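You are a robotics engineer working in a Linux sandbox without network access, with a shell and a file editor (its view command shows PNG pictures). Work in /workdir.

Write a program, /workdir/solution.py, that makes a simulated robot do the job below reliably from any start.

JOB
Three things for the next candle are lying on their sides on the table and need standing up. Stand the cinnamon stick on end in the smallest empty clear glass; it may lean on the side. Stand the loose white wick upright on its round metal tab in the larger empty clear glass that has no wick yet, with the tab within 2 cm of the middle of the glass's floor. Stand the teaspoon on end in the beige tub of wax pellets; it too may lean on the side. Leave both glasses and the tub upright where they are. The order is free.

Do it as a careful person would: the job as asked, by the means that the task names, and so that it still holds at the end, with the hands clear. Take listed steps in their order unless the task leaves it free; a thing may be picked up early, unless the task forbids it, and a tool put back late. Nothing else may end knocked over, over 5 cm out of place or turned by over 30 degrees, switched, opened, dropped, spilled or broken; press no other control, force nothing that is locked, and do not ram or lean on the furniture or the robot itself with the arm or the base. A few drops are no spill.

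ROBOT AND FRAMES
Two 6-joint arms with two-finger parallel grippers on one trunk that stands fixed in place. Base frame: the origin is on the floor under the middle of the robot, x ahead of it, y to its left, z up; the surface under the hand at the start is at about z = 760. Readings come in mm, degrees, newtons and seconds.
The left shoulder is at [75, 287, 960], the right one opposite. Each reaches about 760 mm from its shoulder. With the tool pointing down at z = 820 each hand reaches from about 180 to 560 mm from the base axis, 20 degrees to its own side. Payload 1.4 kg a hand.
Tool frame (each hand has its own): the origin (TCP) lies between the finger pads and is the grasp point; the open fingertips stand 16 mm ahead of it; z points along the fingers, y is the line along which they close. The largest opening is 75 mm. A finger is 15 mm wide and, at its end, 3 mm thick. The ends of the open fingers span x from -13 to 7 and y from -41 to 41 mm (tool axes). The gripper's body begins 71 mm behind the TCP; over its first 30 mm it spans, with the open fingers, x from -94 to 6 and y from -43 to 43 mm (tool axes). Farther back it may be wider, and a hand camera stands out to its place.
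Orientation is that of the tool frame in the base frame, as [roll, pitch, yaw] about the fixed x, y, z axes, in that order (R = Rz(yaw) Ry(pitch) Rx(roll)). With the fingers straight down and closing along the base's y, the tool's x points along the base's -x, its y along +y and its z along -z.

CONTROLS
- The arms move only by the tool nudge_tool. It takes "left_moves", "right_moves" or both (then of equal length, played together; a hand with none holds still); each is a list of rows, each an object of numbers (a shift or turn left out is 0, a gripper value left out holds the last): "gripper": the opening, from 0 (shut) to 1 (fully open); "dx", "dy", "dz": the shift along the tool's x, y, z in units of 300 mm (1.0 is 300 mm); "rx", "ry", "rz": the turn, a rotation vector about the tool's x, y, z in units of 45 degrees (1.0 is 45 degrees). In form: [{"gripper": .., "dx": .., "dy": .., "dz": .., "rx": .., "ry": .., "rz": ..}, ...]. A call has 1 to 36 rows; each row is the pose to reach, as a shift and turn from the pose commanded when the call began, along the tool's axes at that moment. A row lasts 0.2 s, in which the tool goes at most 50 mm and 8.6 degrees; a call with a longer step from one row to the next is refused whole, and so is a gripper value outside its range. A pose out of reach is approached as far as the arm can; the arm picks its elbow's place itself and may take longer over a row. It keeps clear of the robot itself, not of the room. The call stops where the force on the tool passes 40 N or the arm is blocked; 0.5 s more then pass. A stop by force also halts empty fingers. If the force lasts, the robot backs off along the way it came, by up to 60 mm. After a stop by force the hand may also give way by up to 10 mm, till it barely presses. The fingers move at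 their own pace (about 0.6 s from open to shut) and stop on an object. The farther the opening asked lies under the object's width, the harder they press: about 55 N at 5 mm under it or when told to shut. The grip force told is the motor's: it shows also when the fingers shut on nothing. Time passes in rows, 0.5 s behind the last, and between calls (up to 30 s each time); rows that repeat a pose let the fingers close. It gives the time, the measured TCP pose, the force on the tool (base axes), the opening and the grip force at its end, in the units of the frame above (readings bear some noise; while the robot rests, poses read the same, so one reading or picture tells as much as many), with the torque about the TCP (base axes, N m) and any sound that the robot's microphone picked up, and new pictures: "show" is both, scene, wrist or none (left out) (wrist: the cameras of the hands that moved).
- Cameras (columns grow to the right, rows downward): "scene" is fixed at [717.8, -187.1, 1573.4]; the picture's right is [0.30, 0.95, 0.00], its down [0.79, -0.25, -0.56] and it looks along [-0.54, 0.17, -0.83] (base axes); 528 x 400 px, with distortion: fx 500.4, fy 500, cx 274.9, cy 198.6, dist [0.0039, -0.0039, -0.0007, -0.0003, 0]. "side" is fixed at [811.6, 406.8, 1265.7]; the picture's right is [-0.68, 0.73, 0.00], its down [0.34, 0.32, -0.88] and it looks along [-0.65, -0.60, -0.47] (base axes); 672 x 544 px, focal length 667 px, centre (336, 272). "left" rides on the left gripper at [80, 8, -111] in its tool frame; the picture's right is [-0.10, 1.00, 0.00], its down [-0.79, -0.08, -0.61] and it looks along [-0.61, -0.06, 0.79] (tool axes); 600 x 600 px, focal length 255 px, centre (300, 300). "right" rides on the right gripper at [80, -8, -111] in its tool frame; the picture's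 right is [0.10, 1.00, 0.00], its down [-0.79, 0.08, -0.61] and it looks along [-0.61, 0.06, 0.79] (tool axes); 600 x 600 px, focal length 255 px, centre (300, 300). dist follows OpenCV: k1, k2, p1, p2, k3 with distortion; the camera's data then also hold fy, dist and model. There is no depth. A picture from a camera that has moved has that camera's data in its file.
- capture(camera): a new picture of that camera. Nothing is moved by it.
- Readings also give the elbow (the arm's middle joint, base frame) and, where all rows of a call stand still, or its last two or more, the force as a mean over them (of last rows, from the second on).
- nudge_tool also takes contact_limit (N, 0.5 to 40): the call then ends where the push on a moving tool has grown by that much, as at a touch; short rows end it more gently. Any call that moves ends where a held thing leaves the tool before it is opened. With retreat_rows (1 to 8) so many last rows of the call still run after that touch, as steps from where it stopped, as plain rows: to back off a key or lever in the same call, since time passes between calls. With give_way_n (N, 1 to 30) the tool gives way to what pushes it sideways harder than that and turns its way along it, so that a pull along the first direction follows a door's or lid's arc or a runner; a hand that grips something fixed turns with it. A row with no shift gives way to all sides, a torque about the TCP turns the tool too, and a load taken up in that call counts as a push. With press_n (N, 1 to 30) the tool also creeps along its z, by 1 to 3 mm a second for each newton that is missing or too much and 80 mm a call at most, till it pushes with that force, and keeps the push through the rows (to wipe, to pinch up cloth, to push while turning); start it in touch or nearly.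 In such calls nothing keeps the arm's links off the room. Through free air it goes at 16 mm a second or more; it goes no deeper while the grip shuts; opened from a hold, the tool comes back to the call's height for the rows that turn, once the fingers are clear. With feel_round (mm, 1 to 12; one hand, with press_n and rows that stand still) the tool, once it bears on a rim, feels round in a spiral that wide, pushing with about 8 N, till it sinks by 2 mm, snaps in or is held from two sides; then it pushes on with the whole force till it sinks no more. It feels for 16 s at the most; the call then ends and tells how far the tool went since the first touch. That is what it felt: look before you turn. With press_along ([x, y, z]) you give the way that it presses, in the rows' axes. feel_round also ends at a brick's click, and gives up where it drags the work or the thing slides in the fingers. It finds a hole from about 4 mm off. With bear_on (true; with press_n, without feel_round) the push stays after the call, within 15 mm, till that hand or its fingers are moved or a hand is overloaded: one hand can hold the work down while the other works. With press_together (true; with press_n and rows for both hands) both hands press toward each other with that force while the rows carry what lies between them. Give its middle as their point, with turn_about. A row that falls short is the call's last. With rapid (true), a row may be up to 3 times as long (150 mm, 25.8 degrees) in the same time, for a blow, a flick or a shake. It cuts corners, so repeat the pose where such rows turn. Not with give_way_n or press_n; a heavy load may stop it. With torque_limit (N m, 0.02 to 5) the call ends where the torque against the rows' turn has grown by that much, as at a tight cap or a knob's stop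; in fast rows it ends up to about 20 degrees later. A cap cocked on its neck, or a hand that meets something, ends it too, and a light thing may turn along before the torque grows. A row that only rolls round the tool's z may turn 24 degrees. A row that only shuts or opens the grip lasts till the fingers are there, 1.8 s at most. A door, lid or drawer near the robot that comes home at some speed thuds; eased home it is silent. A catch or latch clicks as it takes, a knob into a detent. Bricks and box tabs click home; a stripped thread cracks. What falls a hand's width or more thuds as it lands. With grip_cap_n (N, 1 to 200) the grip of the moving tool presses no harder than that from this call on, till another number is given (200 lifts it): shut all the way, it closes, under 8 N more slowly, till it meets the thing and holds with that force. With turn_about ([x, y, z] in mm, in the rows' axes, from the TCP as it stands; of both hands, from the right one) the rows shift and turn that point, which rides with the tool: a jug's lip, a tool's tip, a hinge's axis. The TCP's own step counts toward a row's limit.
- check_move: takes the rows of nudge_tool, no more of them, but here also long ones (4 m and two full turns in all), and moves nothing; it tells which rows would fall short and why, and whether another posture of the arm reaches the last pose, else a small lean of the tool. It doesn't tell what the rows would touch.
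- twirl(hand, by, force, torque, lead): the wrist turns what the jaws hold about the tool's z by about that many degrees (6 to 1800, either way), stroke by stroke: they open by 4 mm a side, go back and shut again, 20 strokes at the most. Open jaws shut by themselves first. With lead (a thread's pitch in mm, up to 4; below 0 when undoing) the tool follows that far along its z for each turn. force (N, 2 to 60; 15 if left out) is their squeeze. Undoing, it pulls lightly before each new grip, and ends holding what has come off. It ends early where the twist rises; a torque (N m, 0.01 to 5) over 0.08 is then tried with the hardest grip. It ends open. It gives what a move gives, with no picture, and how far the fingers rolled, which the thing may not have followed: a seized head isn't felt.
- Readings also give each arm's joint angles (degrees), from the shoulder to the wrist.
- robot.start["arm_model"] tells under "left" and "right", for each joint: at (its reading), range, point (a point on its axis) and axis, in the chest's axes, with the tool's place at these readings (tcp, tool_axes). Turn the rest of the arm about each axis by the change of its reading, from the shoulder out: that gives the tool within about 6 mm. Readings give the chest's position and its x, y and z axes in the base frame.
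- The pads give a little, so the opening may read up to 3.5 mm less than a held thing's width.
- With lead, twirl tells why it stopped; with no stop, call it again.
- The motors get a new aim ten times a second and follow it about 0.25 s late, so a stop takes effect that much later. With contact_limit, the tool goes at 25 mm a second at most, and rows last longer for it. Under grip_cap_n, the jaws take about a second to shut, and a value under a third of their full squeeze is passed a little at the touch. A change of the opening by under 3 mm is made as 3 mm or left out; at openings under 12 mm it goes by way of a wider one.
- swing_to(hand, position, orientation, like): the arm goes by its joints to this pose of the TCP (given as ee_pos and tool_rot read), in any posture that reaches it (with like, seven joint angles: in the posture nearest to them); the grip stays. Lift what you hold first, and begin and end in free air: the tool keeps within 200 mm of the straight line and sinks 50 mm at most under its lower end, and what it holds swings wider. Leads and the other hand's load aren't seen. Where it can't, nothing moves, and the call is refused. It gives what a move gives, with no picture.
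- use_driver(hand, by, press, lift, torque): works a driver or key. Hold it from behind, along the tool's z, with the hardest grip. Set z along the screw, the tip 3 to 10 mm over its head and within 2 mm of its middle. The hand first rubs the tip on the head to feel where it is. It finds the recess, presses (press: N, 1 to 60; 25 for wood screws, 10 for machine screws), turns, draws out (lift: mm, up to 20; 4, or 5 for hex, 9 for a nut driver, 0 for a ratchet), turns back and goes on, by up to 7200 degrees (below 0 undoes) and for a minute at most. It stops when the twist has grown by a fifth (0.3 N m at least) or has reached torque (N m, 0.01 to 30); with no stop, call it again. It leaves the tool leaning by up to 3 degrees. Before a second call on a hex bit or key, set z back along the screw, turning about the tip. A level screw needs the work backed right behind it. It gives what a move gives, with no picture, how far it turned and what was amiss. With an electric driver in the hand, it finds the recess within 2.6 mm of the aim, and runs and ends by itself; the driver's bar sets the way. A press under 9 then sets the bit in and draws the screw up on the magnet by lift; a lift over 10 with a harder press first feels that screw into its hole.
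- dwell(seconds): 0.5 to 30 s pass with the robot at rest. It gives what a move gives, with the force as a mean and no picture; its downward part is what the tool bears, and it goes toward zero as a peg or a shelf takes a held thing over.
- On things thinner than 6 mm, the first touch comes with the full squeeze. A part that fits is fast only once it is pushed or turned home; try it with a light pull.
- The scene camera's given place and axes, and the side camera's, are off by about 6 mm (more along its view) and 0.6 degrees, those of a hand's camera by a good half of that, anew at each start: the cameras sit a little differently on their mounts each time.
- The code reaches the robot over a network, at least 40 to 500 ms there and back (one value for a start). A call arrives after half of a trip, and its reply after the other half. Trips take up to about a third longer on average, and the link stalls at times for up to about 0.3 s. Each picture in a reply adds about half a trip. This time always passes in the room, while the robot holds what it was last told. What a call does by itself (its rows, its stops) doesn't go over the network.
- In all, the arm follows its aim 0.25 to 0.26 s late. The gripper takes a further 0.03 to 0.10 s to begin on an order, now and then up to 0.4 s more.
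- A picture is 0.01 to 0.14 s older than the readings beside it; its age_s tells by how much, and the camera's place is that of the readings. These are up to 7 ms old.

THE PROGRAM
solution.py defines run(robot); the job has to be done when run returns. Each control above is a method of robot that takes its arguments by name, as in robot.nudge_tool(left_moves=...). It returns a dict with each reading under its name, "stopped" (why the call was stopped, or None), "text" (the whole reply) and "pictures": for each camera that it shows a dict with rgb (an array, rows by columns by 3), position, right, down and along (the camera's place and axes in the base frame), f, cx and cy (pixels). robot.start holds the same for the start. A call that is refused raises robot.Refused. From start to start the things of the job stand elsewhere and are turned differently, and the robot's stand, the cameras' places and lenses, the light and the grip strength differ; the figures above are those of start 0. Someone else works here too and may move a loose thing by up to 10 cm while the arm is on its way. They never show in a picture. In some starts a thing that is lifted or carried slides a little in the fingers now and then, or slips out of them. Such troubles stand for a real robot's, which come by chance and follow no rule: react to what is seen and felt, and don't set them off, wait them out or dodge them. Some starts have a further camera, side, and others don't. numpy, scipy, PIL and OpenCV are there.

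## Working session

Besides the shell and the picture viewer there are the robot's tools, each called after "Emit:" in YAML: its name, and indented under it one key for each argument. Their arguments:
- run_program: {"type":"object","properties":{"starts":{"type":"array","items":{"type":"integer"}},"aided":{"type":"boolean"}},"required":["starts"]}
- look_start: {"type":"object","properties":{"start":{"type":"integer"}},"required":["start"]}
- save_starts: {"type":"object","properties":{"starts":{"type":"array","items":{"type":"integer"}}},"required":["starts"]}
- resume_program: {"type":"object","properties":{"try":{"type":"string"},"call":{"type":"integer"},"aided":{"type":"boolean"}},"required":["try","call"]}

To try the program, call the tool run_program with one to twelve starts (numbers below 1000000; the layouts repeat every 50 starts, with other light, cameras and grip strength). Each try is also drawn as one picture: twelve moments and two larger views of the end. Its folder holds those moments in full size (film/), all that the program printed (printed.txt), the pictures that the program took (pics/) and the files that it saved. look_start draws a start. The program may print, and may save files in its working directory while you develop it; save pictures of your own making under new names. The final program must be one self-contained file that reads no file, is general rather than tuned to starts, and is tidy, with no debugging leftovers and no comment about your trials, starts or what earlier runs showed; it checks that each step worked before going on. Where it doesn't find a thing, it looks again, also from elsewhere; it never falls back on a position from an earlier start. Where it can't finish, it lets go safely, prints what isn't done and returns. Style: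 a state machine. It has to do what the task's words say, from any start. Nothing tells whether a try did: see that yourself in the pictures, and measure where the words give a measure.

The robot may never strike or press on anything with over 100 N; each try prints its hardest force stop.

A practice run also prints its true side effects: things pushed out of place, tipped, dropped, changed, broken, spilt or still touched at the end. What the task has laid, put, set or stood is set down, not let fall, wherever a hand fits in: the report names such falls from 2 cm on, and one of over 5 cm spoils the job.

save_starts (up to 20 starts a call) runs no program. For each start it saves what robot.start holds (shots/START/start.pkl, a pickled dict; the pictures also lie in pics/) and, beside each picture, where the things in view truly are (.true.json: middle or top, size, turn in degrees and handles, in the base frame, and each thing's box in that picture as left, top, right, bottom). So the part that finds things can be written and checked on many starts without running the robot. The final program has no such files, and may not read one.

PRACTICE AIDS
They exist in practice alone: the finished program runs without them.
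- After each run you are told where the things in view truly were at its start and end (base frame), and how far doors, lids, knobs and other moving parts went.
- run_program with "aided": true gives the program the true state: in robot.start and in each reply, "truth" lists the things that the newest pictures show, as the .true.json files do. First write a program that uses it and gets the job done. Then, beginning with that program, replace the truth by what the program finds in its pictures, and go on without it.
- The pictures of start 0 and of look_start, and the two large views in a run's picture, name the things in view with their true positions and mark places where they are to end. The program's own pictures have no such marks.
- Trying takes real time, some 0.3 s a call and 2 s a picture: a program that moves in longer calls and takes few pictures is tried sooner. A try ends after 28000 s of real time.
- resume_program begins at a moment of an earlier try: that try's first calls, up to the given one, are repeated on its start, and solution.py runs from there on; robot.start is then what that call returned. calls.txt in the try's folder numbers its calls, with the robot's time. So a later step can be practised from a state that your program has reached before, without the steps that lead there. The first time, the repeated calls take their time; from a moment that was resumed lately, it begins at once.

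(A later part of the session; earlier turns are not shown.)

```bash
cd /workdir; cat src/10_geometry.py src/20_arm.py src/30_view.py
```

```text
from dataclasses import dataclass
from functools import partial
from itertools import product

import cv2
import numpy as np
from scipy import ndimage, sparse
from scipy.optimize import least_squares
from scipy.spatial import cKDTree
from scipy.spatial.transform import Rotation

# Lengths are in mm and angles in degrees; poses are 4 x 4 matrices in the base frame.
TABLE_Z = 760.0
UP = np.array([0.0, 0.0, 1.0])


class Mishap(Exception):
    """A step did not work."""


class Slip(Mishap):
    """The held thing has left the fingers."""


# ---------------------------------------------------------------- geometry

def unit(v):
    return v / np.linalg.norm(v, axis=-1, keepdims=True)


def heading(degrees):
    """The level unit vector that points this far round from the base's x."""
    angle = np.radians(degrees)
    return np.stack([np.cos(angle), np.sin(angle), np.zeros_like(angle)], axis=-1)


def angle_between(a, b):
    return float(np.degrees(np.arccos(np.clip(unit(a) @ unit(b), -1, 1))))


def turn(axis, degrees):
    """The rotation about the x (0), y (1) or z (2) axis."""
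    c, s = np.cos(np.radians(degrees)), np.sin(np.radians(degrees))
    i, j = (axis + 1) % 3, (axis + 2) % 3
    rotation = np.zeros(np.shape(degrees) + (3, 3))
    rotation[..., axis, axis] = 1
    rotation[..., i, i], rotation[..., i, j], rotation[..., j, i], rotation[..., j, j] = c, -s, s, c
    return rotation


def from_rotvec(vector):
    return Rotation.from_rotvec(np.reshape(vector, (-1, 3)), degrees=True).as_matrix().reshape(np.shape(vector) + (3,))


def to_rotvec(rotation):
    return Rotation.from_matrix(rotation.reshape(-1, 3, 3)).as_rotvec(degrees=True).reshape(rotation.shape[:-1])


def make_pose(rotation, position):
    pose = np.zeros(np.broadcast_shapes(np.shape(rotation)[:-2], np.shape(position)[:-1]) + (4, 4))
    pose[..., :3, :3], pose[..., :3, 3], pose[..., 3, 3] = rotation, position, 1
    return pose


def transform(pose, points):
    """Points given in a pose's frame, in the outer frame; for many poses, a set of points for each."""
    origin = pose[..., None, :3, 3] if np.ndim(points) > 1 else pose[..., :3, 3]
    return np.asarray(points, float) @ np.swapaxes(pose[..., :3, :3], -1, -2) + origin


def shifted(pose, shift):
    return make_pose(pose[..., :3, :3], pose[..., :3, 3] + shift)


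def displaced(pose, step):
    """The pose after a step: a shift and a rotation vector, both in base axes."""
    return make_pose(from_rotvec(step[..., 3:]) @ pose[..., :3, :3], pose[..., :3, 3] + step[..., :3])


def displaced_within(frame, pose, step):
    """The pose after a step that is given in a frame's axes and turns about its origin."""
    return frame @ displaced(np.eye(4), step) @ np.linalg.inv(frame) @ pose


def turned_round(pose):
    return make_pose(turn(2, 180.0) @ pose[:3, :3], pose[:3, 3])


def step_between(start, end):
    rotation = end[..., :3, :3] @ np.swapaxes(start[..., :3, :3], -1, -2)
    return np.concatenate([end[..., :3, 3] - start[..., :3, 3], to_rotvec(rotation)], axis=-1)


def differs(first, second, distance, angle):
    step = step_between(first, second)
    return np.linalg.norm(step[:3]) > distance or np.linalg.norm(step[3:]) > angle

# ---------------------------------------------------------------- the arms

# Joint angles count from the posture with the upper arm upright and all the rest pointing ahead.
JOINT_AXES = (2, 1, 1, 1, 2, 0)
LINKS = np.array([[20, 0, 0], [0, 0, 264], [245, 0, 60], [74, 0, 0], [0, 0, 0], [166.3, 0, -44]])
LINK_WEIGHTS = np.array([0.0, 13.0, 10.0, 4.5, 4.0, 7.0])
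TOOL_AXES = np.array([[0.0, 0, 1], [0, 1, 0], [-1, 0, 0]])
JOINT_LOW = np.array([-100.0, -88, -62, -88, -88, -118])
JOINT_HIGH = np.array([100.0, 118, 85, 88, 88, 118])
# How far an arm may be off its readings: joint zeros, sag per N m, its mounting, its camera's mounting.
ERROR_SPREAD = np.array([1.0, 1.0, 1.0, 3.0, 2.0, 2.0] + [0.05, 0.1, 0.3, 0.4] + [20.0] * 3 + [1.0, 1.0, 0.1] + [2.5] * 3 + [0.25] * 3)
USUAL_SAG = np.array([0.04, 0.08, 0.35, 0.5])

# Cuts through a finger: the tool's z, the x of its back edge and its thickness; its front edge is at x = 6.
FINGER_CUTS = ((16, -5, 3), (8, -13, 4), (0, -21, 6), (-15, -36, 11), (-30, -52, 18), (-43, -72, 25), (-56, -92, 30),
               (-70, -94, 32))
PINCH_POINT = np.array([-3.0, 0.0, 13.0])


def finger_corners(opening):
    """Points in the tool frame that outline the finger on the side of +y."""
    return np.array([(x, y, z) for z, back, thickness in FINGER_CUTS for x in np.linspace(back, 6, 2 - back // 25)
                     for y in (opening / 2, opening / 2 + thickness)])


class Arm:
    """One arm's kinematics, with the errors of its readings once they are known."""

    def __init__(self, name, start):
        self.name = name
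        self.side = 1 if name == "left" else -1
        self.base = np.array(start["chest position"]) + [60.0, 300.0 * self.side, 0.0]
        self.errors = np.zeros(len(ERROR_SPREAD))
        self.correction = np.zeros(6)
        self.take_readings(start)
        self.mount = np.linalg.inv(self.reading) @ camera_pose(start["pictures"][name])

    def take_readings(self, reply):
        rotation = Rotation.from_euler("xyz", reply[self.name + "_tool_rot"], degrees=True).as_matrix()
        self.reading = make_pose(rotation, reply[self.name + "_ee_pos"])
        self.joints = self.inverse(self.reading)[0]
        self.width = reply[self.name + "_width"]

    def chain(self, joints):
        """The places of the joints and the tool, the joints' axes and the tool's pose, by the nominal model."""
        joints = np.asarray(joints, float)
        rotation, places, axes = np.eye(3), [self.base + 0 * joints[..., :3]], []
        for k, axis in enumerate(JOINT_AXES):
            rotation = rotation @ turn(axis, joints[..., k])
            axes.append(rotation[..., axis])
            places.append(places[-1] + rotation @ LINKS[k])
        return np.stack(places, axis=-2), np.stack(axes, axis=-2), make_pose(rotation @ TOOL_AXES, places[-1])

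    def forward(self, joints):
        return self.chain(joints)[2]

    def inverse(self, pose):
        """The joint angles for a pose, and how many degrees they keep from their limits."""
        x, y, z = np.moveaxis(transform(pose, [LINKS[5, 2], 0, -LINKS[5, 0]]) - self.base, -1, 0)
        yaw = np.degrees(np.arctan2(y, x))
        rest = turn(2, -yaw) @ pose[..., :3, :3] @ TOOL_AXES.T
        pitch = np.degrees(np.arctan2(-rest[..., 2, 0], rest[..., 0, 0]))
        swing = np.degrees(np.arcsin(np.clip(rest[..., 1, 0], -1, 1)))
        rest = turn(2, -swing) @ turn(1, -pitch) @ rest
        roll = np.degrees(np.arctan2(rest[..., 2, 1], rest[..., 1, 1]))
        out = np.hypot(x, y) - LINKS[0, 0] - LINKS[3, 0] * np.cos(np.radians(pitch))
        up = z + LINKS[3, 0] * np.sin(np.radians(pitch))
        upper, fore, span = LINKS[1, 2], np.linalg.norm(LINKS[2]), np.hypot(out, up)
        lift = np.degrees(np.arccos(np.clip((upper**2 + span**2 - fore**2) / (2 * upper * span), -1, 1)))
        bend = np.degrees(np.arccos(np.clip((span**2 - upper**2 - fore**2) / (2 * upper * fore), -1, 1)))
        shoulder = np.degrees(np.arctan2(out, up)) - lift
        elbow = bend - np.degrees(np.arctan2(LINKS[2, 0], LINKS[2, 2]))
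        joints = np.stack([yaw, shoulder, elbow, (pitch - shoulder - elbow + 180) % 360 - 180, swing, roll], axis=-1)
        return joints, np.minimum(joints - JOINT_LOW, JOINT_HIGH - joints).min(axis=-1)

    def modelled(self, joints, errors):
        """Where the tool and its camera are at these joint readings, given these errors."""
        places, axes, _ = self.chain(joints)
        middles = (places[..., :-1, :] + places[..., 1:, :]) / 2
        bent = joints + errors[:6]
        for j, softness in zip(range(1, 5), USUAL_SAG + errors[6:10]):
            lever = LINK_WEIGHTS[j:] @ (middles[..., j:, :] - places[..., j:j + 1, :]) / 1000
            bent[..., j] += softness * (np.cross(lever, -UP) * axes[..., j, :]).sum(axis=-1)
        tilt = from_rotvec(errors[13:16])
        tool = make_pose(tilt, self.base + errors[10:13] - tilt @ self.base) @ self.forward(bent)
        return tool, tool @ displaced(self.mount, errors[16:22])

    def true_pose(self, joints=None):
        """Where the tool truly is: the calibrated model, corrected by the newest picture."""
        return displaced(self.modelled(self.joints if joints is None else joints, self.errors)[0], self.correction)

    def true_mount(self):
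        return displaced(self.mount, self.errors[16:22])

    def solve(self, pose):
        """The joint readings at which the tool is truly at this pose, and their margin from the limits."""
        reading = pose
        for _ in range(3):
            joints = self.inverse(reading)[0]
            reading = displaced(self.forward(joints), step_between(self.true_pose(joints), pose))
        return self.inverse(reading)


# ---------------------------------------------------------------- pictures

def camera_pose(picture):
    axes = np.array([picture["right"], picture["down"], picture["along"]], float).T
    return make_pose(Rotation.from_matrix(axes).as_matrix(), picture["position"])


class Grid:
    """A raster on a level plane; its rows follow the base's x, its columns the base's y."""

    def __init__(self, x_range, y_range, cell=1.0):
        self.cell = cell
        self.origin = np.array([x_range[0], y_range[0]], float)
        self.x, self.y = np.meshgrid(np.arange(*x_range, cell), np.arange(*y_range, cell), indexing="ij")

    def points(self, z):
        return np.stack([self.x, self.y, np.full_like(self.x, z)], axis=-1)

    def place(self, index):
        return self.origin + np.asarray(index) * self.cell

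    def index(self, points):
        return (points[..., :2] - self.origin) / self.cell


WORK_AREA = Grid((170.0, 780.0), (-370.0, 430.0))
BODY_ROW = 400


def blurred(image, sigma):
    return cv2.GaussianBlur(image, (0, 0), sigma)


def paleness(red, blue):
    """High for white, steel and glass, low for wood, whatever the light."""
    return (blue - red) / (blue + red + 40)


def brightness(red, blue):
    return np.log(red + blue / 2 + 30)


GLARE = brightness(250, 215)
CHANGE = "change"


class View:
    """A picture of a hand's camera, with the camera's pose."""

    def __init__(self, picture, arm):
        self.rgb = np.ascontiguousarray(picture["rgb"])
        self.focal = picture["f"]
        self.middle = np.array([picture["cx"], picture["cy"]]) - 0.5
        self.arm, self.joints, self.width = arm, arm.joints, arm.width
        self.pose = arm.true_pose() @ arm.true_mount()
        self.cues = {}

    def project(self, points):
        local = (points - self.pose[:3, 3]) @ self.pose[:3, :3]
        return self.focal * local[..., :2] / np.maximum(local[..., 2:], 1.0) + self.middle

    def rays(self, points):
        """The directions to the points in the camera's axes, scaled to a depth of 1."""
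        local = (points - self.pose[:3, 3]) @ self.pose[:3, :3]
        return local / local[..., 2:]

    def sample(self, image, points, outside=np.nan):
        """The values of an image of the picture's size at a 2-D array of points."""
        pixels = np.clip(self.project(points), -10, 2000).astype(np.float32)
        return cv2.remap(image, pixels, None, cv2.INTER_LINEAR, borderValue=outside)

    def smooth(self):
        return blurred(self.rgb[:BODY_ROW].astype(np.float32), 0.7)

    def masked(self, image):
        """The image with NaN where the camera's own hand hides the room."""
        tool = self.pose @ np.linalg.inv(self.arm.true_mount())
        for sign in (-1, 1):
            corners = self.project(transform(tool, finger_corners(self.width) * [1, sign, 1]))
            cv2.fillConvexPoly(image, cv2.convexHull(corners.astype(np.int32)), np.nan)
        return image

    def cue(self, measure):
        """The picture as one measure of its colours."""
        if measure not in self.cues:
            self.cues[measure] = self.masked(measure(*cv2.split(self.smooth())[::2]))
        return self.cues[measure]

    def compare_with(self, earlier):
        """Adds the cue that shows a thing before any background: the change since a picture from nearly the same place."""
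        now = np.log(self.smooth() + 30)
        pixels = np.dstack(np.indices(now.shape[:2], np.float32)[::-1])
        sights = np.dstack([(pixels - self.middle) / self.focal, np.ones(now.shape[:2])]) @ self.pose[:3, :3].T
        depths = 1 / np.maximum(sights[..., 2:] / (TABLE_Z - self.pose[2, 3]), 1 / 500)
        before = earlier.sample(np.log(earlier.smooth() + 30), self.pose[:3, 3] + depths * sights)
        before = np.where(np.isfinite(before), before, now)
        now -= np.median(now - before, axis=(0, 1))
        greys = [np.clip(np.exp(image).mean(axis=2) - 30, 0, 255).astype(np.uint8) for image in (now, before)]
        marks = cv2.goodFeaturesToTrack(greys[0], 600, 0.003, 8)
        shifts = (cv2.calcOpticalFlowPyrLK(*greys, marks, None)[0] - marks)[:, 0]
        nearest = cKDTree(marks[:, 0]).query(pixels[10::20, 10::20], k=min(21, len(marks)))[1]
        drift = cv2.resize(np.clip(np.median(shifts[nearest], axis=2), -6, 6), pixels.shape[1::-1])
        before = cv2.remap(before, pixels + drift, None, cv2.INTER_CUBIC, borderMode=cv2.BORDER_REPLICATE)
        edges = cv2.morphologyEx(before, cv2.MORPH_GRADIENT, np.ones((3, 3)))
        self.cues[CHANGE] = self.masked(np.linalg.norm(np.maximum(np.abs(now - before) - 0.12 * edges, 0), axis=2))
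        return self

    def nearness(self, points):
        """How much the picture counts at these points: the nearer, the more."""
        return 300.0**2 / (((points - self.pose[:3, 3])**2).sum(axis=-1) + 150.0**2)

    def table_features(self):
        """Marks in the table's grain: their places on the table, their rays and their descriptors."""
        flat = self.sample(self.rgb.astype(np.float32), WORK_AREA.points(TABLE_Z), 0)
        grey = flat.mean(axis=2)
        detail = np.log(grey + 20)
        detail = blurred(detail, 0.7) - blurred(detail, 8)
        detail /= np.sqrt(blurred(detail**2, 12)) + 0.03
        image = np.clip(128 + 45 * detail, 0, 255).astype(np.uint8)
        wood = blurred((flat[..., 0] - flat[..., 2]) / (grey + 10), 3) > 0.08
        usable = cv2.erode((grey > 0).astype(np.uint8), np.ones((11, 11))) * wood
        sift = cv2.SIFT_create(nfeatures=2000, contrastThreshold=0.02, edgeThreshold=20)
        marks = list({mark.pt: mark for mark in sift.detect(image, usable.astype(np.uint8))}.values())
        if not marks:
            return np.zeros((0, 2)), np.zeros((0, 3)), np.zeros((0, 128), np.float32)
        for mark in marks:
            mark.angle = 0
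        marks, descriptors = sift.compute(image, marks)
        places = WORK_AREA.place(np.array([mark.pt[::-1] for mark in marks]) - 0.25)
        return places, self.rays(np.insert(places, 2, TABLE_Z, axis=1)), descriptors


def on_table(poses, rays):
    """Where rays of cameras at these poses meet the table."""
    directions = (poses[..., :3, :3] @ rays[..., None])[..., 0]
    return poses[..., :3, 3] + directions * ((TABLE_Z - poses[..., 2, 3]) / directions[..., 2])[..., None]


def ray_errors(poses, points, rays):
    local = ((points - poses[..., :3, 3])[..., None, :] @ poses[..., :3, :3])[..., 0, :]
    return local[..., :2] / local[..., 2:] - rays[..., :2]
```

```bash
cd /workdir; cat src/40_calib.py src/45_things.py
```

```text
# ---------------------------------------------------------------- calibration on the table's grain

MODEL_SCATTER = np.array([0.6, 0.6, 0.4, 0.08, 0.08, 0.15])
RAY_SCATTER = 0.003


def match_marks(first, second):
    """Index pairs of the marks that two views share."""
    (places_a, _, looks_a), (places_b, _, looks_b) = first, second
    if min(len(places_a), len(places_b)) < 15:
        return np.zeros((2, 0), int)
    distance = (looks_a**2).sum(1)[:, None] + (looks_b**2).sum(1) - 2 * looks_a @ looks_b.T
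    a, b = np.arange(len(places_a)), distance.argmin(1)
    best, mutual = distance[a, b], distance.argmin(0)[b] == a
    distance[a, b] = np.inf
    good = mutual & (best < 0.75 * distance.min(1)) & (np.linalg.norm(places_a - places_b[b], axis=1) < 90)
    if good.sum() < 15:
        return np.zeros((2, 0), int)
    _, agree = cv2.findHomography(places_a[good], places_b[b[good]], cv2.RANSAC, 1.2)
    pairs = np.array([a[good], b[good]])[:, agree.ravel() > 0]
    return pairs if pairs.shape[1] >= 15 else np.zeros((2, 0), int)


def derivatives(function, size):
    """A function's value at zero and its forward differences, along a last axis."""
    value = function(np.zeros(size))
    return value, np.stack([(function(1e-3 * e) - value) / 1e-3 for e in np.eye(size)], axis=-1)


def model_misfit(view, errors):
    """How badly an arm's errors explain a view's pose, and how far they take the tool from its reading."""
    tool, camera = view.arm.modelled(view.joints, errors)
    drift = tool[:3, 3] - view.arm.forward(view.joints)[:3, 3]
    return np.concatenate([step_between(camera, view.pose) / MODEL_SCATTER, drift / 10])


class TableMap:
    """Marks in the table's grain at known places, by which any later picture finds its true pose."""

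    def __init__(self, views, arms):
        marks = [view.table_features() for view in views]
        shared = [np.zeros(len(places), bool) for places, _, _ in marks]
        ties = []
        for i in range(len(views)):
            for j in range(i):
                a, b = match_marks(marks[i], marks[j])
                shared[i][a] = shared[j][b] = True
                for k in np.unique(np.linspace(0, len(a) - 1, min(len(a), 50)).astype(int)):
                    ties += [(i, j, marks[i][1][a[k]], marks[j][1][b[k]]), (j, i, marks[j][1][b[k]], marks[i][1][a[k]])]
        if len(ties) < 100 * len(views):
            raise Mishap("the pictures of the table do not fit together")
        self.adjust(views, arms, *(np.array(column) for column in zip(*ties)))
        self.points = np.vstack([on_table(v.pose, m[1][s]) for v, m, s in zip(views, marks, shared)])
        self.looks = np.vstack([m[2][s] for m, s in zip(marks, shared)])
        self.tree = cKDTree(self.points[:, :2])

    @staticmethod
    def adjust(views, arms, source, target, source_rays, target_rays):
        """Fits the views' poses and the arms' errors together, so that shared marks coincide."""
        count, size = 6 * len(views), len(ERROR_SPREAD)
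        columns = np.hstack([6 * source[:, None] + np.arange(6), 6 * target[:, None] + np.arange(6)])
        index = np.repeat(np.arange(2 * len(source)), 12), np.repeat(columns, 2, axis=0).ravel()

        def tie_errors(step):
            moved = [np.array([displaced(view.pose, part) for view in views]) for part in (step[:6], step[6:])]
            return ray_errors(moved[1][target], on_table(moved[0][source], source_rays), target_rays) / RAY_SCATTER

        for tolerance in (1000, 200, 30, 5, 1, 1, 1):
            errors, slopes = derivatives(tie_errors, 12)
            weights = 1 / np.sqrt(1 + (errors**2).sum(1) / tolerance)
            matrix = sparse.csr_matrix(((slopes * weights[:, None, None]).ravel(), index),
                                       shape=(errors.size, count + size * len(arms)))
            normal, gradient = (matrix.T @ matrix).toarray(), matrix.T @ (errors * weights[:, None]).ravel()
            for k, arm in enumerate(arms):
                own = count + k * size + np.arange(size)
                normal[own, own] += ERROR_SPREAD**-2
                gradient[own] += arm.errors / ERROR_SPREAD**2
                for i, view in enumerate(views):
                    if view.arm is arm:
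                        misfit, slope = derivatives(lambda e: model_misfit(view, arm.errors + e), size)
                        block = np.hstack([np.eye(9, 6) / MODEL_SCATTER, slope])
                        both = np.concatenate([6 * i + np.arange(6), own])
                        normal[np.ix_(both, both)] += block.T @ block
                        gradient[both] += block.T @ misfit
            step = -np.linalg.solve(normal, gradient)
            for view, part in zip(views, step[:count].reshape(-1, 6)):
                view.pose = displaced(view.pose, part)
            for arm, part in zip(arms, step[count:].reshape(-1, size)):
                arm.errors = arm.errors + part

    def locate(self, view):
        """Refines a new view's pose on the known marks and tells its arm what the model missed."""
        arm = view.arm
        tool, view.pose = arm.modelled(view.joints, arm.errors)
        places, rays, looks = view.table_features()
        if len(places) >= 12:
            reach, near = self.tree.query(places, k=40, distance_upper_bound=8.0)
            near = np.minimum(near, len(self.points) - 1)
            unlike = np.linalg.norm(self.looks[near] - looks[:, None], axis=2) + np.where(reach < np.inf, 0, 1e3)
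            good = unlike.min(1) < 260
            points, rays = self.points[near[np.arange(len(near)), unlike.argmin(1)][good]], rays[good]
            if good.sum() >= 12:
                def errors(step):
                    return np.concatenate([ray_errors(displaced(view.pose, step), points, rays).ravel() / RAY_SCATTER,
                                           step / (3 * MODEL_SCATTER)])
                fit = least_squares(errors, np.zeros(6), loss="soft_l1")
                fit = least_squares(errors, fit.x, loss="cauchy")
                view.agreeing = (np.linalg.norm(fit.fun[:-6].reshape(-1, 2), axis=1) < 1.5).sum()
                if view.agreeing >= max(12, 0.3 * good.sum()):
                    view.pose = displaced(view.pose, fit.x)
        arm.correction = step_between(tool, view.pose @ np.linalg.inv(arm.true_mount()))



# ---------------------------------------------------------------- finding things

MOVED_AT_MOST = 130.0
GLIMPSE = 0.25


def score_of(found):
    return found[0]


def search(score, poses, spread, move=displaced):
    """The highest score and its pose, from refining the best few of some rough poses by steps of about this spread."""
    def refine(pose):
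        generator, reach = np.random.default_rng(0), np.array(spread, float)
        for _ in range(8):
            steps = generator.normal(size=(90, 6)) * reach
            steps[0] = 0
            best = steps[np.argsort(-score(move(pose, steps)))[:6]]
            pose, reach = move(pose, best[:3].mean(axis=0)), np.maximum(best.std(axis=0), 0.65 * reach)
        return float(score(pose[None])[0]), pose

    poses = np.array(poses)
    scores = np.concatenate([score(part) for part in np.array_split(poses, 1 + len(poses) // 1000)])
    return max(map(refine, poses[np.argsort(-scores)[:8]]), key=score_of)


def doubt(poses, known):
    """What is held against poses that are not where the thing was last seen, or that point the other way."""
    if known is None:
        return 0.0
    return 0.15 * (np.linalg.norm(poses[:, :2, 3] - known[:2, 3], axis=1) > 15) + 0.2 * (poses[:, :3, 0] @ known[:3, 0] < 0)


class Look:
    """How a thing shows in pictures: by pairs of probes, where a cue is higher on the thing than beside it.

    A probe is a point (x, y, z) of the thing's frame and a step aside from there, across both its x axis
    and the line of sight, which leads to the outline of a round part.
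    """

    def __init__(self, cue, contrast, pairs):
        self.cue, self.contrast, self.pairs = cue, contrast, np.array(pairs, float)

    def votes(self, poses, view):
        """For each pose and pair, how well the picture agrees, from -1 to 1; NaN where it cannot tell."""
        probes = self.pairs.reshape(-1, 4)
        aside = np.cross(view.pose[:3, 3] - poses[:, :3, 3], poses[:, :3, 0])
        distance = np.linalg.norm(aside, axis=1, keepdims=True)
        aside *= np.copysign(1, (aside * poses[:, :3, 1]).sum(axis=1, keepdims=True))
        slope = probes[:, 3] / np.sqrt(np.maximum(distance**2 - probes[:, 3]**2, 1))
        values = view.sample(view.cue(self.cue), transform(poses, probes[:, :3]) + slope[..., None] * aside[:, None])
        return np.tanh((values[:, ::2] - values[:, 1::2]) / self.contrast)

    def likeness(self, poses, views):
        """For each pose, how well the pictures show the thing there, from -1 to 1."""
        total, weight = 0.0, 0.1
        for view in views:
            votes, nearness = self.votes(poses, view), view.nearness(poses[:, :3, 3])
            total += nearness * np.nan_to_num(votes).mean(axis=1)
            weight += nearness * np.sqrt(np.isfinite(votes).mean(axis=1))
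        return total / weight

    def up_to(self, x):
        """The look of the part on the near side of x."""
        return Look(self.cue, self.contrast, self.pairs[self.pairs[:, 0, 0] <= x])


class Thing:
    """Something on the table. Its x axis runs toward the end that it is to stand on."""

    def __init__(self, name, look, convincing, rest):
        self.name, self.look, self.convincing, self.rest = name, look, convincing, rest
        self.pose, self.seen = None, False

    def resting(self, x, y, yaw):
        """Its pose as it lies or stands on the table."""
        return make_pose(turn(2, yaw), np.stack([x, y, np.full_like(x, TABLE_Z)], axis=-1)) @ self.rest

    def sweep(self, views, area, z, yaws):
        """Rough resting poses within an area, from the pictures' mean as laid on the level z."""
        cue, weight, points = 0.0, 0.1, area.points(z)
        for view in views:
            flat = view.sample(view.cue(self.look.cue), points)
            nearness = (view.nearness(points) * np.isfinite(flat)).astype(np.float32)
            flat = np.nan_to_num(flat) * nearness
            cue += flat - nearness * blurred(flat, 15) / (blurred(nearness, 15) + 1e-4)
            weight += nearness
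        padded = np.pad(blurred(cue / weight / self.look.contrast, 0.8), 90)
        phases = [[np.ascontiguousarray(padded[i::2, j::2]) for j in (0, 1)] for i in (0, 1)]
        rows, columns = area.x[::2, ::2].shape
        best, best_yaw = np.full((rows, columns), -np.inf), np.zeros((rows, columns))
        for yaw in yaws:
            score = np.zeros((rows, columns), np.float32)
            pairs = transform(self.resting(90.0, 90.0, yaw), self.look.pairs[..., :3] + self.look.pairs[..., 3:] * [0, 1, 0])
            for pair in pairs[np.abs(pairs[:, 0, 2] - z) < 7, :, :2].round().astype(int):
                on, beside = (phases[i % 2][j % 2][i // 2:i // 2 + rows, j // 2:j // 2 + columns] for i, j in pair)
                score += np.clip(on - beside, -1, 1)
            best_yaw[score > best] = yaw
            best = np.maximum(best, score)
        poses = []
        for _ in range(5):
            i, j = np.unravel_index(best.argmax(), best.shape)
            cv2.circle(best, (int(j), int(i)), 12, -np.inf, -1)
            poses.append(self.resting(*area.place((2 * i, 2 * j)), best_yaw[i, j]))
        return poses

    def accept(self, likeness, pose):
        """Takes over a pose that was found, if the pictures show the thing there well enough."""
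        self.seen = likeness > self.convincing
        if self.seen:
            self.pose = pose
        return self.seen

    def track(self, views):
        """Finds it anew where it rested or was moved to; False if the pictures do not show it."""
        surroundings = Grid(*((middle - MOVED_AT_MOST, middle + MOVED_AT_MOST) for middle in self.pose[:2, 3]))
        return self.accept(*self.find(views, surroundings, self.pose))


class Vessel(Thing):
    """A round, open container, told by its rim, its foot and its two sides."""

    def __init__(self, name, contrast, rim_radius, foot_radius, height, floor, filling=0):
        self.radius, self.top, self.floor, self.filling = rim_radius, TABLE_Z + height, TABLE_Z + floor, filling
        pairs = []
        for y, z, _ in heading(np.arange(0, 360, 12.0)):
            for level, radius, step in (height, rim_radius - 1.2, 3.7), (height, rim_radius - 1.2, -4.3), (2, foot_radius - 2, 5):
                pairs.append([(-level, r * y, r * z, 0) for r in (radius, radius + step)])
        for level, radius in zip(np.linspace(6, height - 10, 12), np.linspace(foot_radius, rim_radius, 12)):
            pairs += [[(-level, 0, 0, sign * r) for r in (radius - 2, radius + 3)] for sign in (-1, 1)]
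        super().__init__(name, Look(paleness, contrast, pairs), 0.2, make_pose(turn(1, 90), [0, 0, 0]))

    def find(self, views, area, known=None):
        """Its likeness and its likeliest pose within an area."""
        poses = self.sweep(views, area, self.top, [0]) + ([] if known is None else [known])
        return search(lambda poses: self.look.likeness(poses, views) - doubt(poses, known), poses, [2, 2, 0, 0, 0, 0])

    def cylinders(self):
        return [(*self.pose[:2, 3], self.radius, self.top)]

    def gaps(self, points, wider=0.0, top=None):
        aside = np.linalg.norm(points[..., :2] - self.pose[:2, 3], axis=-1) - self.radius - wider
        return np.hypot(np.maximum(aside, 0), np.maximum(points[..., 2] - (top or self.top), 0))


class Rod(Thing):
    """A long thing that is to be stood on end in a vessel."""

    def __init__(self, name, look, outline, rest, length, radii, width, pinch, vessel, leans=True, reversible=False,
                 lookalike=None):
        super().__init__(name, look, 0.45, rest)
        self.outline = Look(CHANGE, 0.07, outline)
        self.length, self.width, self.vessel = length, width, vessel
        self.leans, self.reversible, self.lookalike = leans, reversible, lookalike
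        self.pinch = pinch - length / 2
        self.spine = np.linspace(-0.5, 0.5, 9)[:, None] * [length - 6, 0, 0]
        self.radii = np.interp(np.arange(9), np.linspace(0, 8, len(radii)), radii)
        self.stands, self.tries = False, 0

    def lies(self):
        return abs(self.pose[2, 0]) < 0.3

    def foot(self):
        return transform(self.pose, [self.length / 2, 0, 0])

    def is_inside(self):
        return self.vessel.pose is not None and self.vessel.gaps(self.foot()) == 0

    def is_in_place(self):
        """Whether its pose is as the job asks: on end in its vessel and, unless it may lean, upright in the middle."""
        if not self.is_inside():
            return False
        foot, tilt = self.foot(), angle_between(self.pose[:3, 0], -UP)
        if self.leans:
            return tilt < 45 and foot[2] < self.vessel.top - 30
        return tilt < 8 and np.linalg.norm(foot[:2] - self.vessel.pose[:2, 3]) < 16 and foot[2] < self.vessel.floor + 10

    def equivalents(self):
        """The poses that differ from its own only by a symmetry, and so offer other grips."""
        if not self.lies():
            return [self.pose @ make_pose(turn(0, roll), [0, 0, 0]) for roll in np.arange(0.0, 360, 20)]
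        return [self.pose, turned_round(self.pose)][:1 + self.reversible]

    def upright(self, bearing):
        """Its pose as it stands in the middle of its vessel, turned toward a bearing."""
        middle = np.append(self.vessel.pose[:2, 3], self.vessel.floor + self.length / 2)
        return make_pose(turn(2, bearing) @ turn(1, 90) @ turn(0, 180), middle)

    def likeness(self, poses, views, up_to=np.inf):
        """How well the pictures show it at each pose: by its outline in those that tell a change, else by its look."""
        kinds = [(look, [view for view in views if (CHANGE in view.cues) == (look is self.outline)])
                 for look in (self.look, self.outline)]
        return sum(len(shown) * look.up_to(up_to).likeness(poses, shown) for look, shown in kinds if shown) / len(views)

    def find(self, views, area, known=None):
        """Its likeness and its likeliest lying pose within an area, other than along the thing that looks like it."""
        def score(poses):
            likeness, other = self.look.likeness(poses, views) - doubt(poses, known), self.lookalike
            if other and other.seen:
                likeness -= 0.4 * (other.gaps(poses[:, :3, 3]) < 6) * (np.abs(poses[:, :3, 0] @ other.pose[:3, 0]) > 0.95)
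            return likeness

        poses = self.sweep(views, area, TABLE_Z + self.rest[2, 3] + 1, np.arange(0, 360, 3.0))
        poses += [turned_round(pose) for pose in poses] + ([] if known is None else [known])
        return search(score, poses, [2, 2, 0, 0, 0, 1.5])

    def find_in_hand(self, views, tool, hold):
        """Its likeness and pose between the fingers, where it may have slid and turned since it was as hold says."""
        def score(poses):
            moved = transform(poses, self.spine[::8]) - transform(tool @ hold, self.spine[::8])
            return self.likeness(poses, views) - 0.004 * np.linalg.norm(moved, axis=(1, 2))

        along = 0 if self.leans else 5
        slide = partial(displaced_within, tool @ make_pose(hold[:3, :3], PINCH_POINT))
        steps = np.random.default_rng(0).normal(size=(4000, 6)) * [along, 0, 4, 0, 10, 0] * np.linspace(0, 1.5, 4000)[:, None]
        return search(score, slide(tool @ hold, steps), [along / 3, 0, 1, 0, 1, 0], slide)

    def find_in(self, vessel, views):
        """Its likeness and pose with its foot in a vessel; in doubt it is upright in the middle."""
        def score(poses):
            ends = transform(poses, self.spine[::8])[..., :2] - vessel.pose[:2, 3]
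            return likeness(poses) - 0.003 / len(views) * np.linalg.norm(ends, axis=(1, 2))

        likeness = partial(self.likeness, views=views, up_to=self.length / 2 - vessel.filling)
        generator, count = np.random.default_rng(0), 24000
        feet = heading(generator.uniform(0, 360, count)) * (vessel.radius - self.radii[-1]) * generator.uniform(size=(count, 1))
        feet[:, 2] = generator.uniform(0, vessel.filling, count)
        at_rim = heading(generator.uniform(0, 360, count)) * (vessel.radius - self.radii[2]) + (vessel.top - vessel.floor) * UP
        axes = at_rim - feet
        axes[:, :2] *= generator.choice([0.05, 0.3, 0.6, 1, 1, 1], (count, 1))
        axes = unit(axes)
        across = unit(np.cross(axes, heading(generator.uniform(0, 360, count))))
        middles = np.append(vessel.pose[:2, 3], vessel.floor) + feet + axes * self.length / 2
        poses = make_pose(np.stack([-axes, across, np.cross(across, axes)], axis=-1), middles)
        pose = search(score, poses, [1.5, 1.5, 0.5, 1, 1, 2])[1]
        return likeness(pose[None])[0], pose

    def look_for_in(self, vessels, views):
        """Looks for it in these vessels and notes whether it stands as it should."""
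        self.accept(*max((self.find_in(vessel, views) for vessel in vessels), key=score_of, default=(0, None)))
        self.stands = self.seen and self.is_in_place()

    def track(self, views):
        if self.lies():
            return super().track(views)
        likeness, self.pose = search(partial(self.likeness, views=views), [self.pose], [1] * 6)
        return likeness > GLIMPSE

    def balls(self, pose):
        return np.column_stack([transform(pose, self.spine), self.radii])

    def cylinders(self):
        return [(x, y, radius, z + 8) for x, y, z, radius in self.balls(self.pose)]

    def gaps(self, points):
        """The distance from each point to it; in its vessel, to anywhere that it may lean."""
        balls = self.balls(self.pose)
        gaps = (np.linalg.norm(points[..., None, :] - balls[:, :3], axis=-1) - balls[:, 3]).min(axis=-1)
        if self.is_inside():
            return np.minimum(gaps, self.vessel.gaps(points, wider=8, top=self.vessel.floor + self.length + self.vessel.filling / 3))
        return gaps


def make_wick(lookalike=None):
    """A white string with a round metal tab at its foot; it has to stand freely in the larger glass."""
    pairs = [((x, 0, 0, 0), (x, 0, 0, side)) for x in np.linspace(-58, 50, 16) for side in (-3.5, 3.5)]
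    pairs += [((-58.5 + step, 0, 0, 0), (-61.5 - step, 0, 0, 0)) for step in (0, 0.5, 1.5, 3, 6)]
    pairs += [((58 - step, 0, 0, 0), (66 + step, 0, 0, 0)) for step in (0, 2, 5)]
    pairs += [((60, 0, 0, side), (60, 0, 0, 2 * side + np.sign(side))) for side in (-5.5, -4, 4, 5.5)]
    return Rod("wick", Look(paleness, 0.06, pairs), pairs, make_pose(turn(1, -3.3), [0, 0, 5.0]), length=120, radii=(2, 2, 2, 7),
               width=3, pinch=12, vessel=Vessel("larger glass", 0.03, 39, 36.5, 82, 7), leans=False, lookalike=lookalike)


def make_stick():
    """Two light rolls of bark with a dark groove between them."""
    outline, groove = [], []
    for sign in (-1, 1):
        for x in np.linspace(-38, 38, 9):
            outline.append(((x, 5 * sign, 0, 2 * sign), (x, 5 * sign, 0, 6.5 * sign)))
            groove.append(((x, 5 * sign, 3, 0), (x, 0, 3, 0)))
        outline += [((40 * sign, y, 1, 0), (46 * sign, y, 1, 0)) for y in (-6, -4, 4, 6)]
    return Rod("cinnamon stick", Look(brightness, 0.25, outline + groove), outline, make_pose(np.eye(3), [0, 0, 5.0]), length=84,
               radii=(10, 10), width=19, pinch=10, vessel=Vessel("small glass", 0.03, 27, 22.5, 62, 7), reversible=True)


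def make_spoon():
    """A steel handle, arched toward an oval bowl that is to stand in the pellets."""
    pairs = [((x, 0, z, 0), (x, 0, z, side)) for side in (-7.5, 7.5)
             for x, z in zip(np.linspace(-65, 15, 10), (-5, -4, -3, -2, 0, 2, 3, 4, 5, 4))]
    pairs += [((-68 + step, 0, -5, 0), (-72 - step, 0, -5, 0)) for step in (0, 1, 3)]
    rim = [((47 + 20 * x, 11.5 * y, 2, 0), (47 + 27 * x, 18 * y, 2, 0)) for x, y, _ in heading(np.linspace(-150, 150, 15))]
    bowl = [((x, 0, -2, 0), (x, 0, -2, side)) for x in (32, 42, 52, 62) for side in (-17, 17)]
    return Rod("teaspoon", Look(paleness, 0.12, pairs + rim), pairs + bowl + rim[6:9], make_pose(np.eye(3), [0, 0, 7.0]), length=140,
               radii=(6, 6, 6, 15, 10), width=9, pinch=20, vessel=Vessel("tub", 0.06, 57, 50, 88, 4, filling=58))
```

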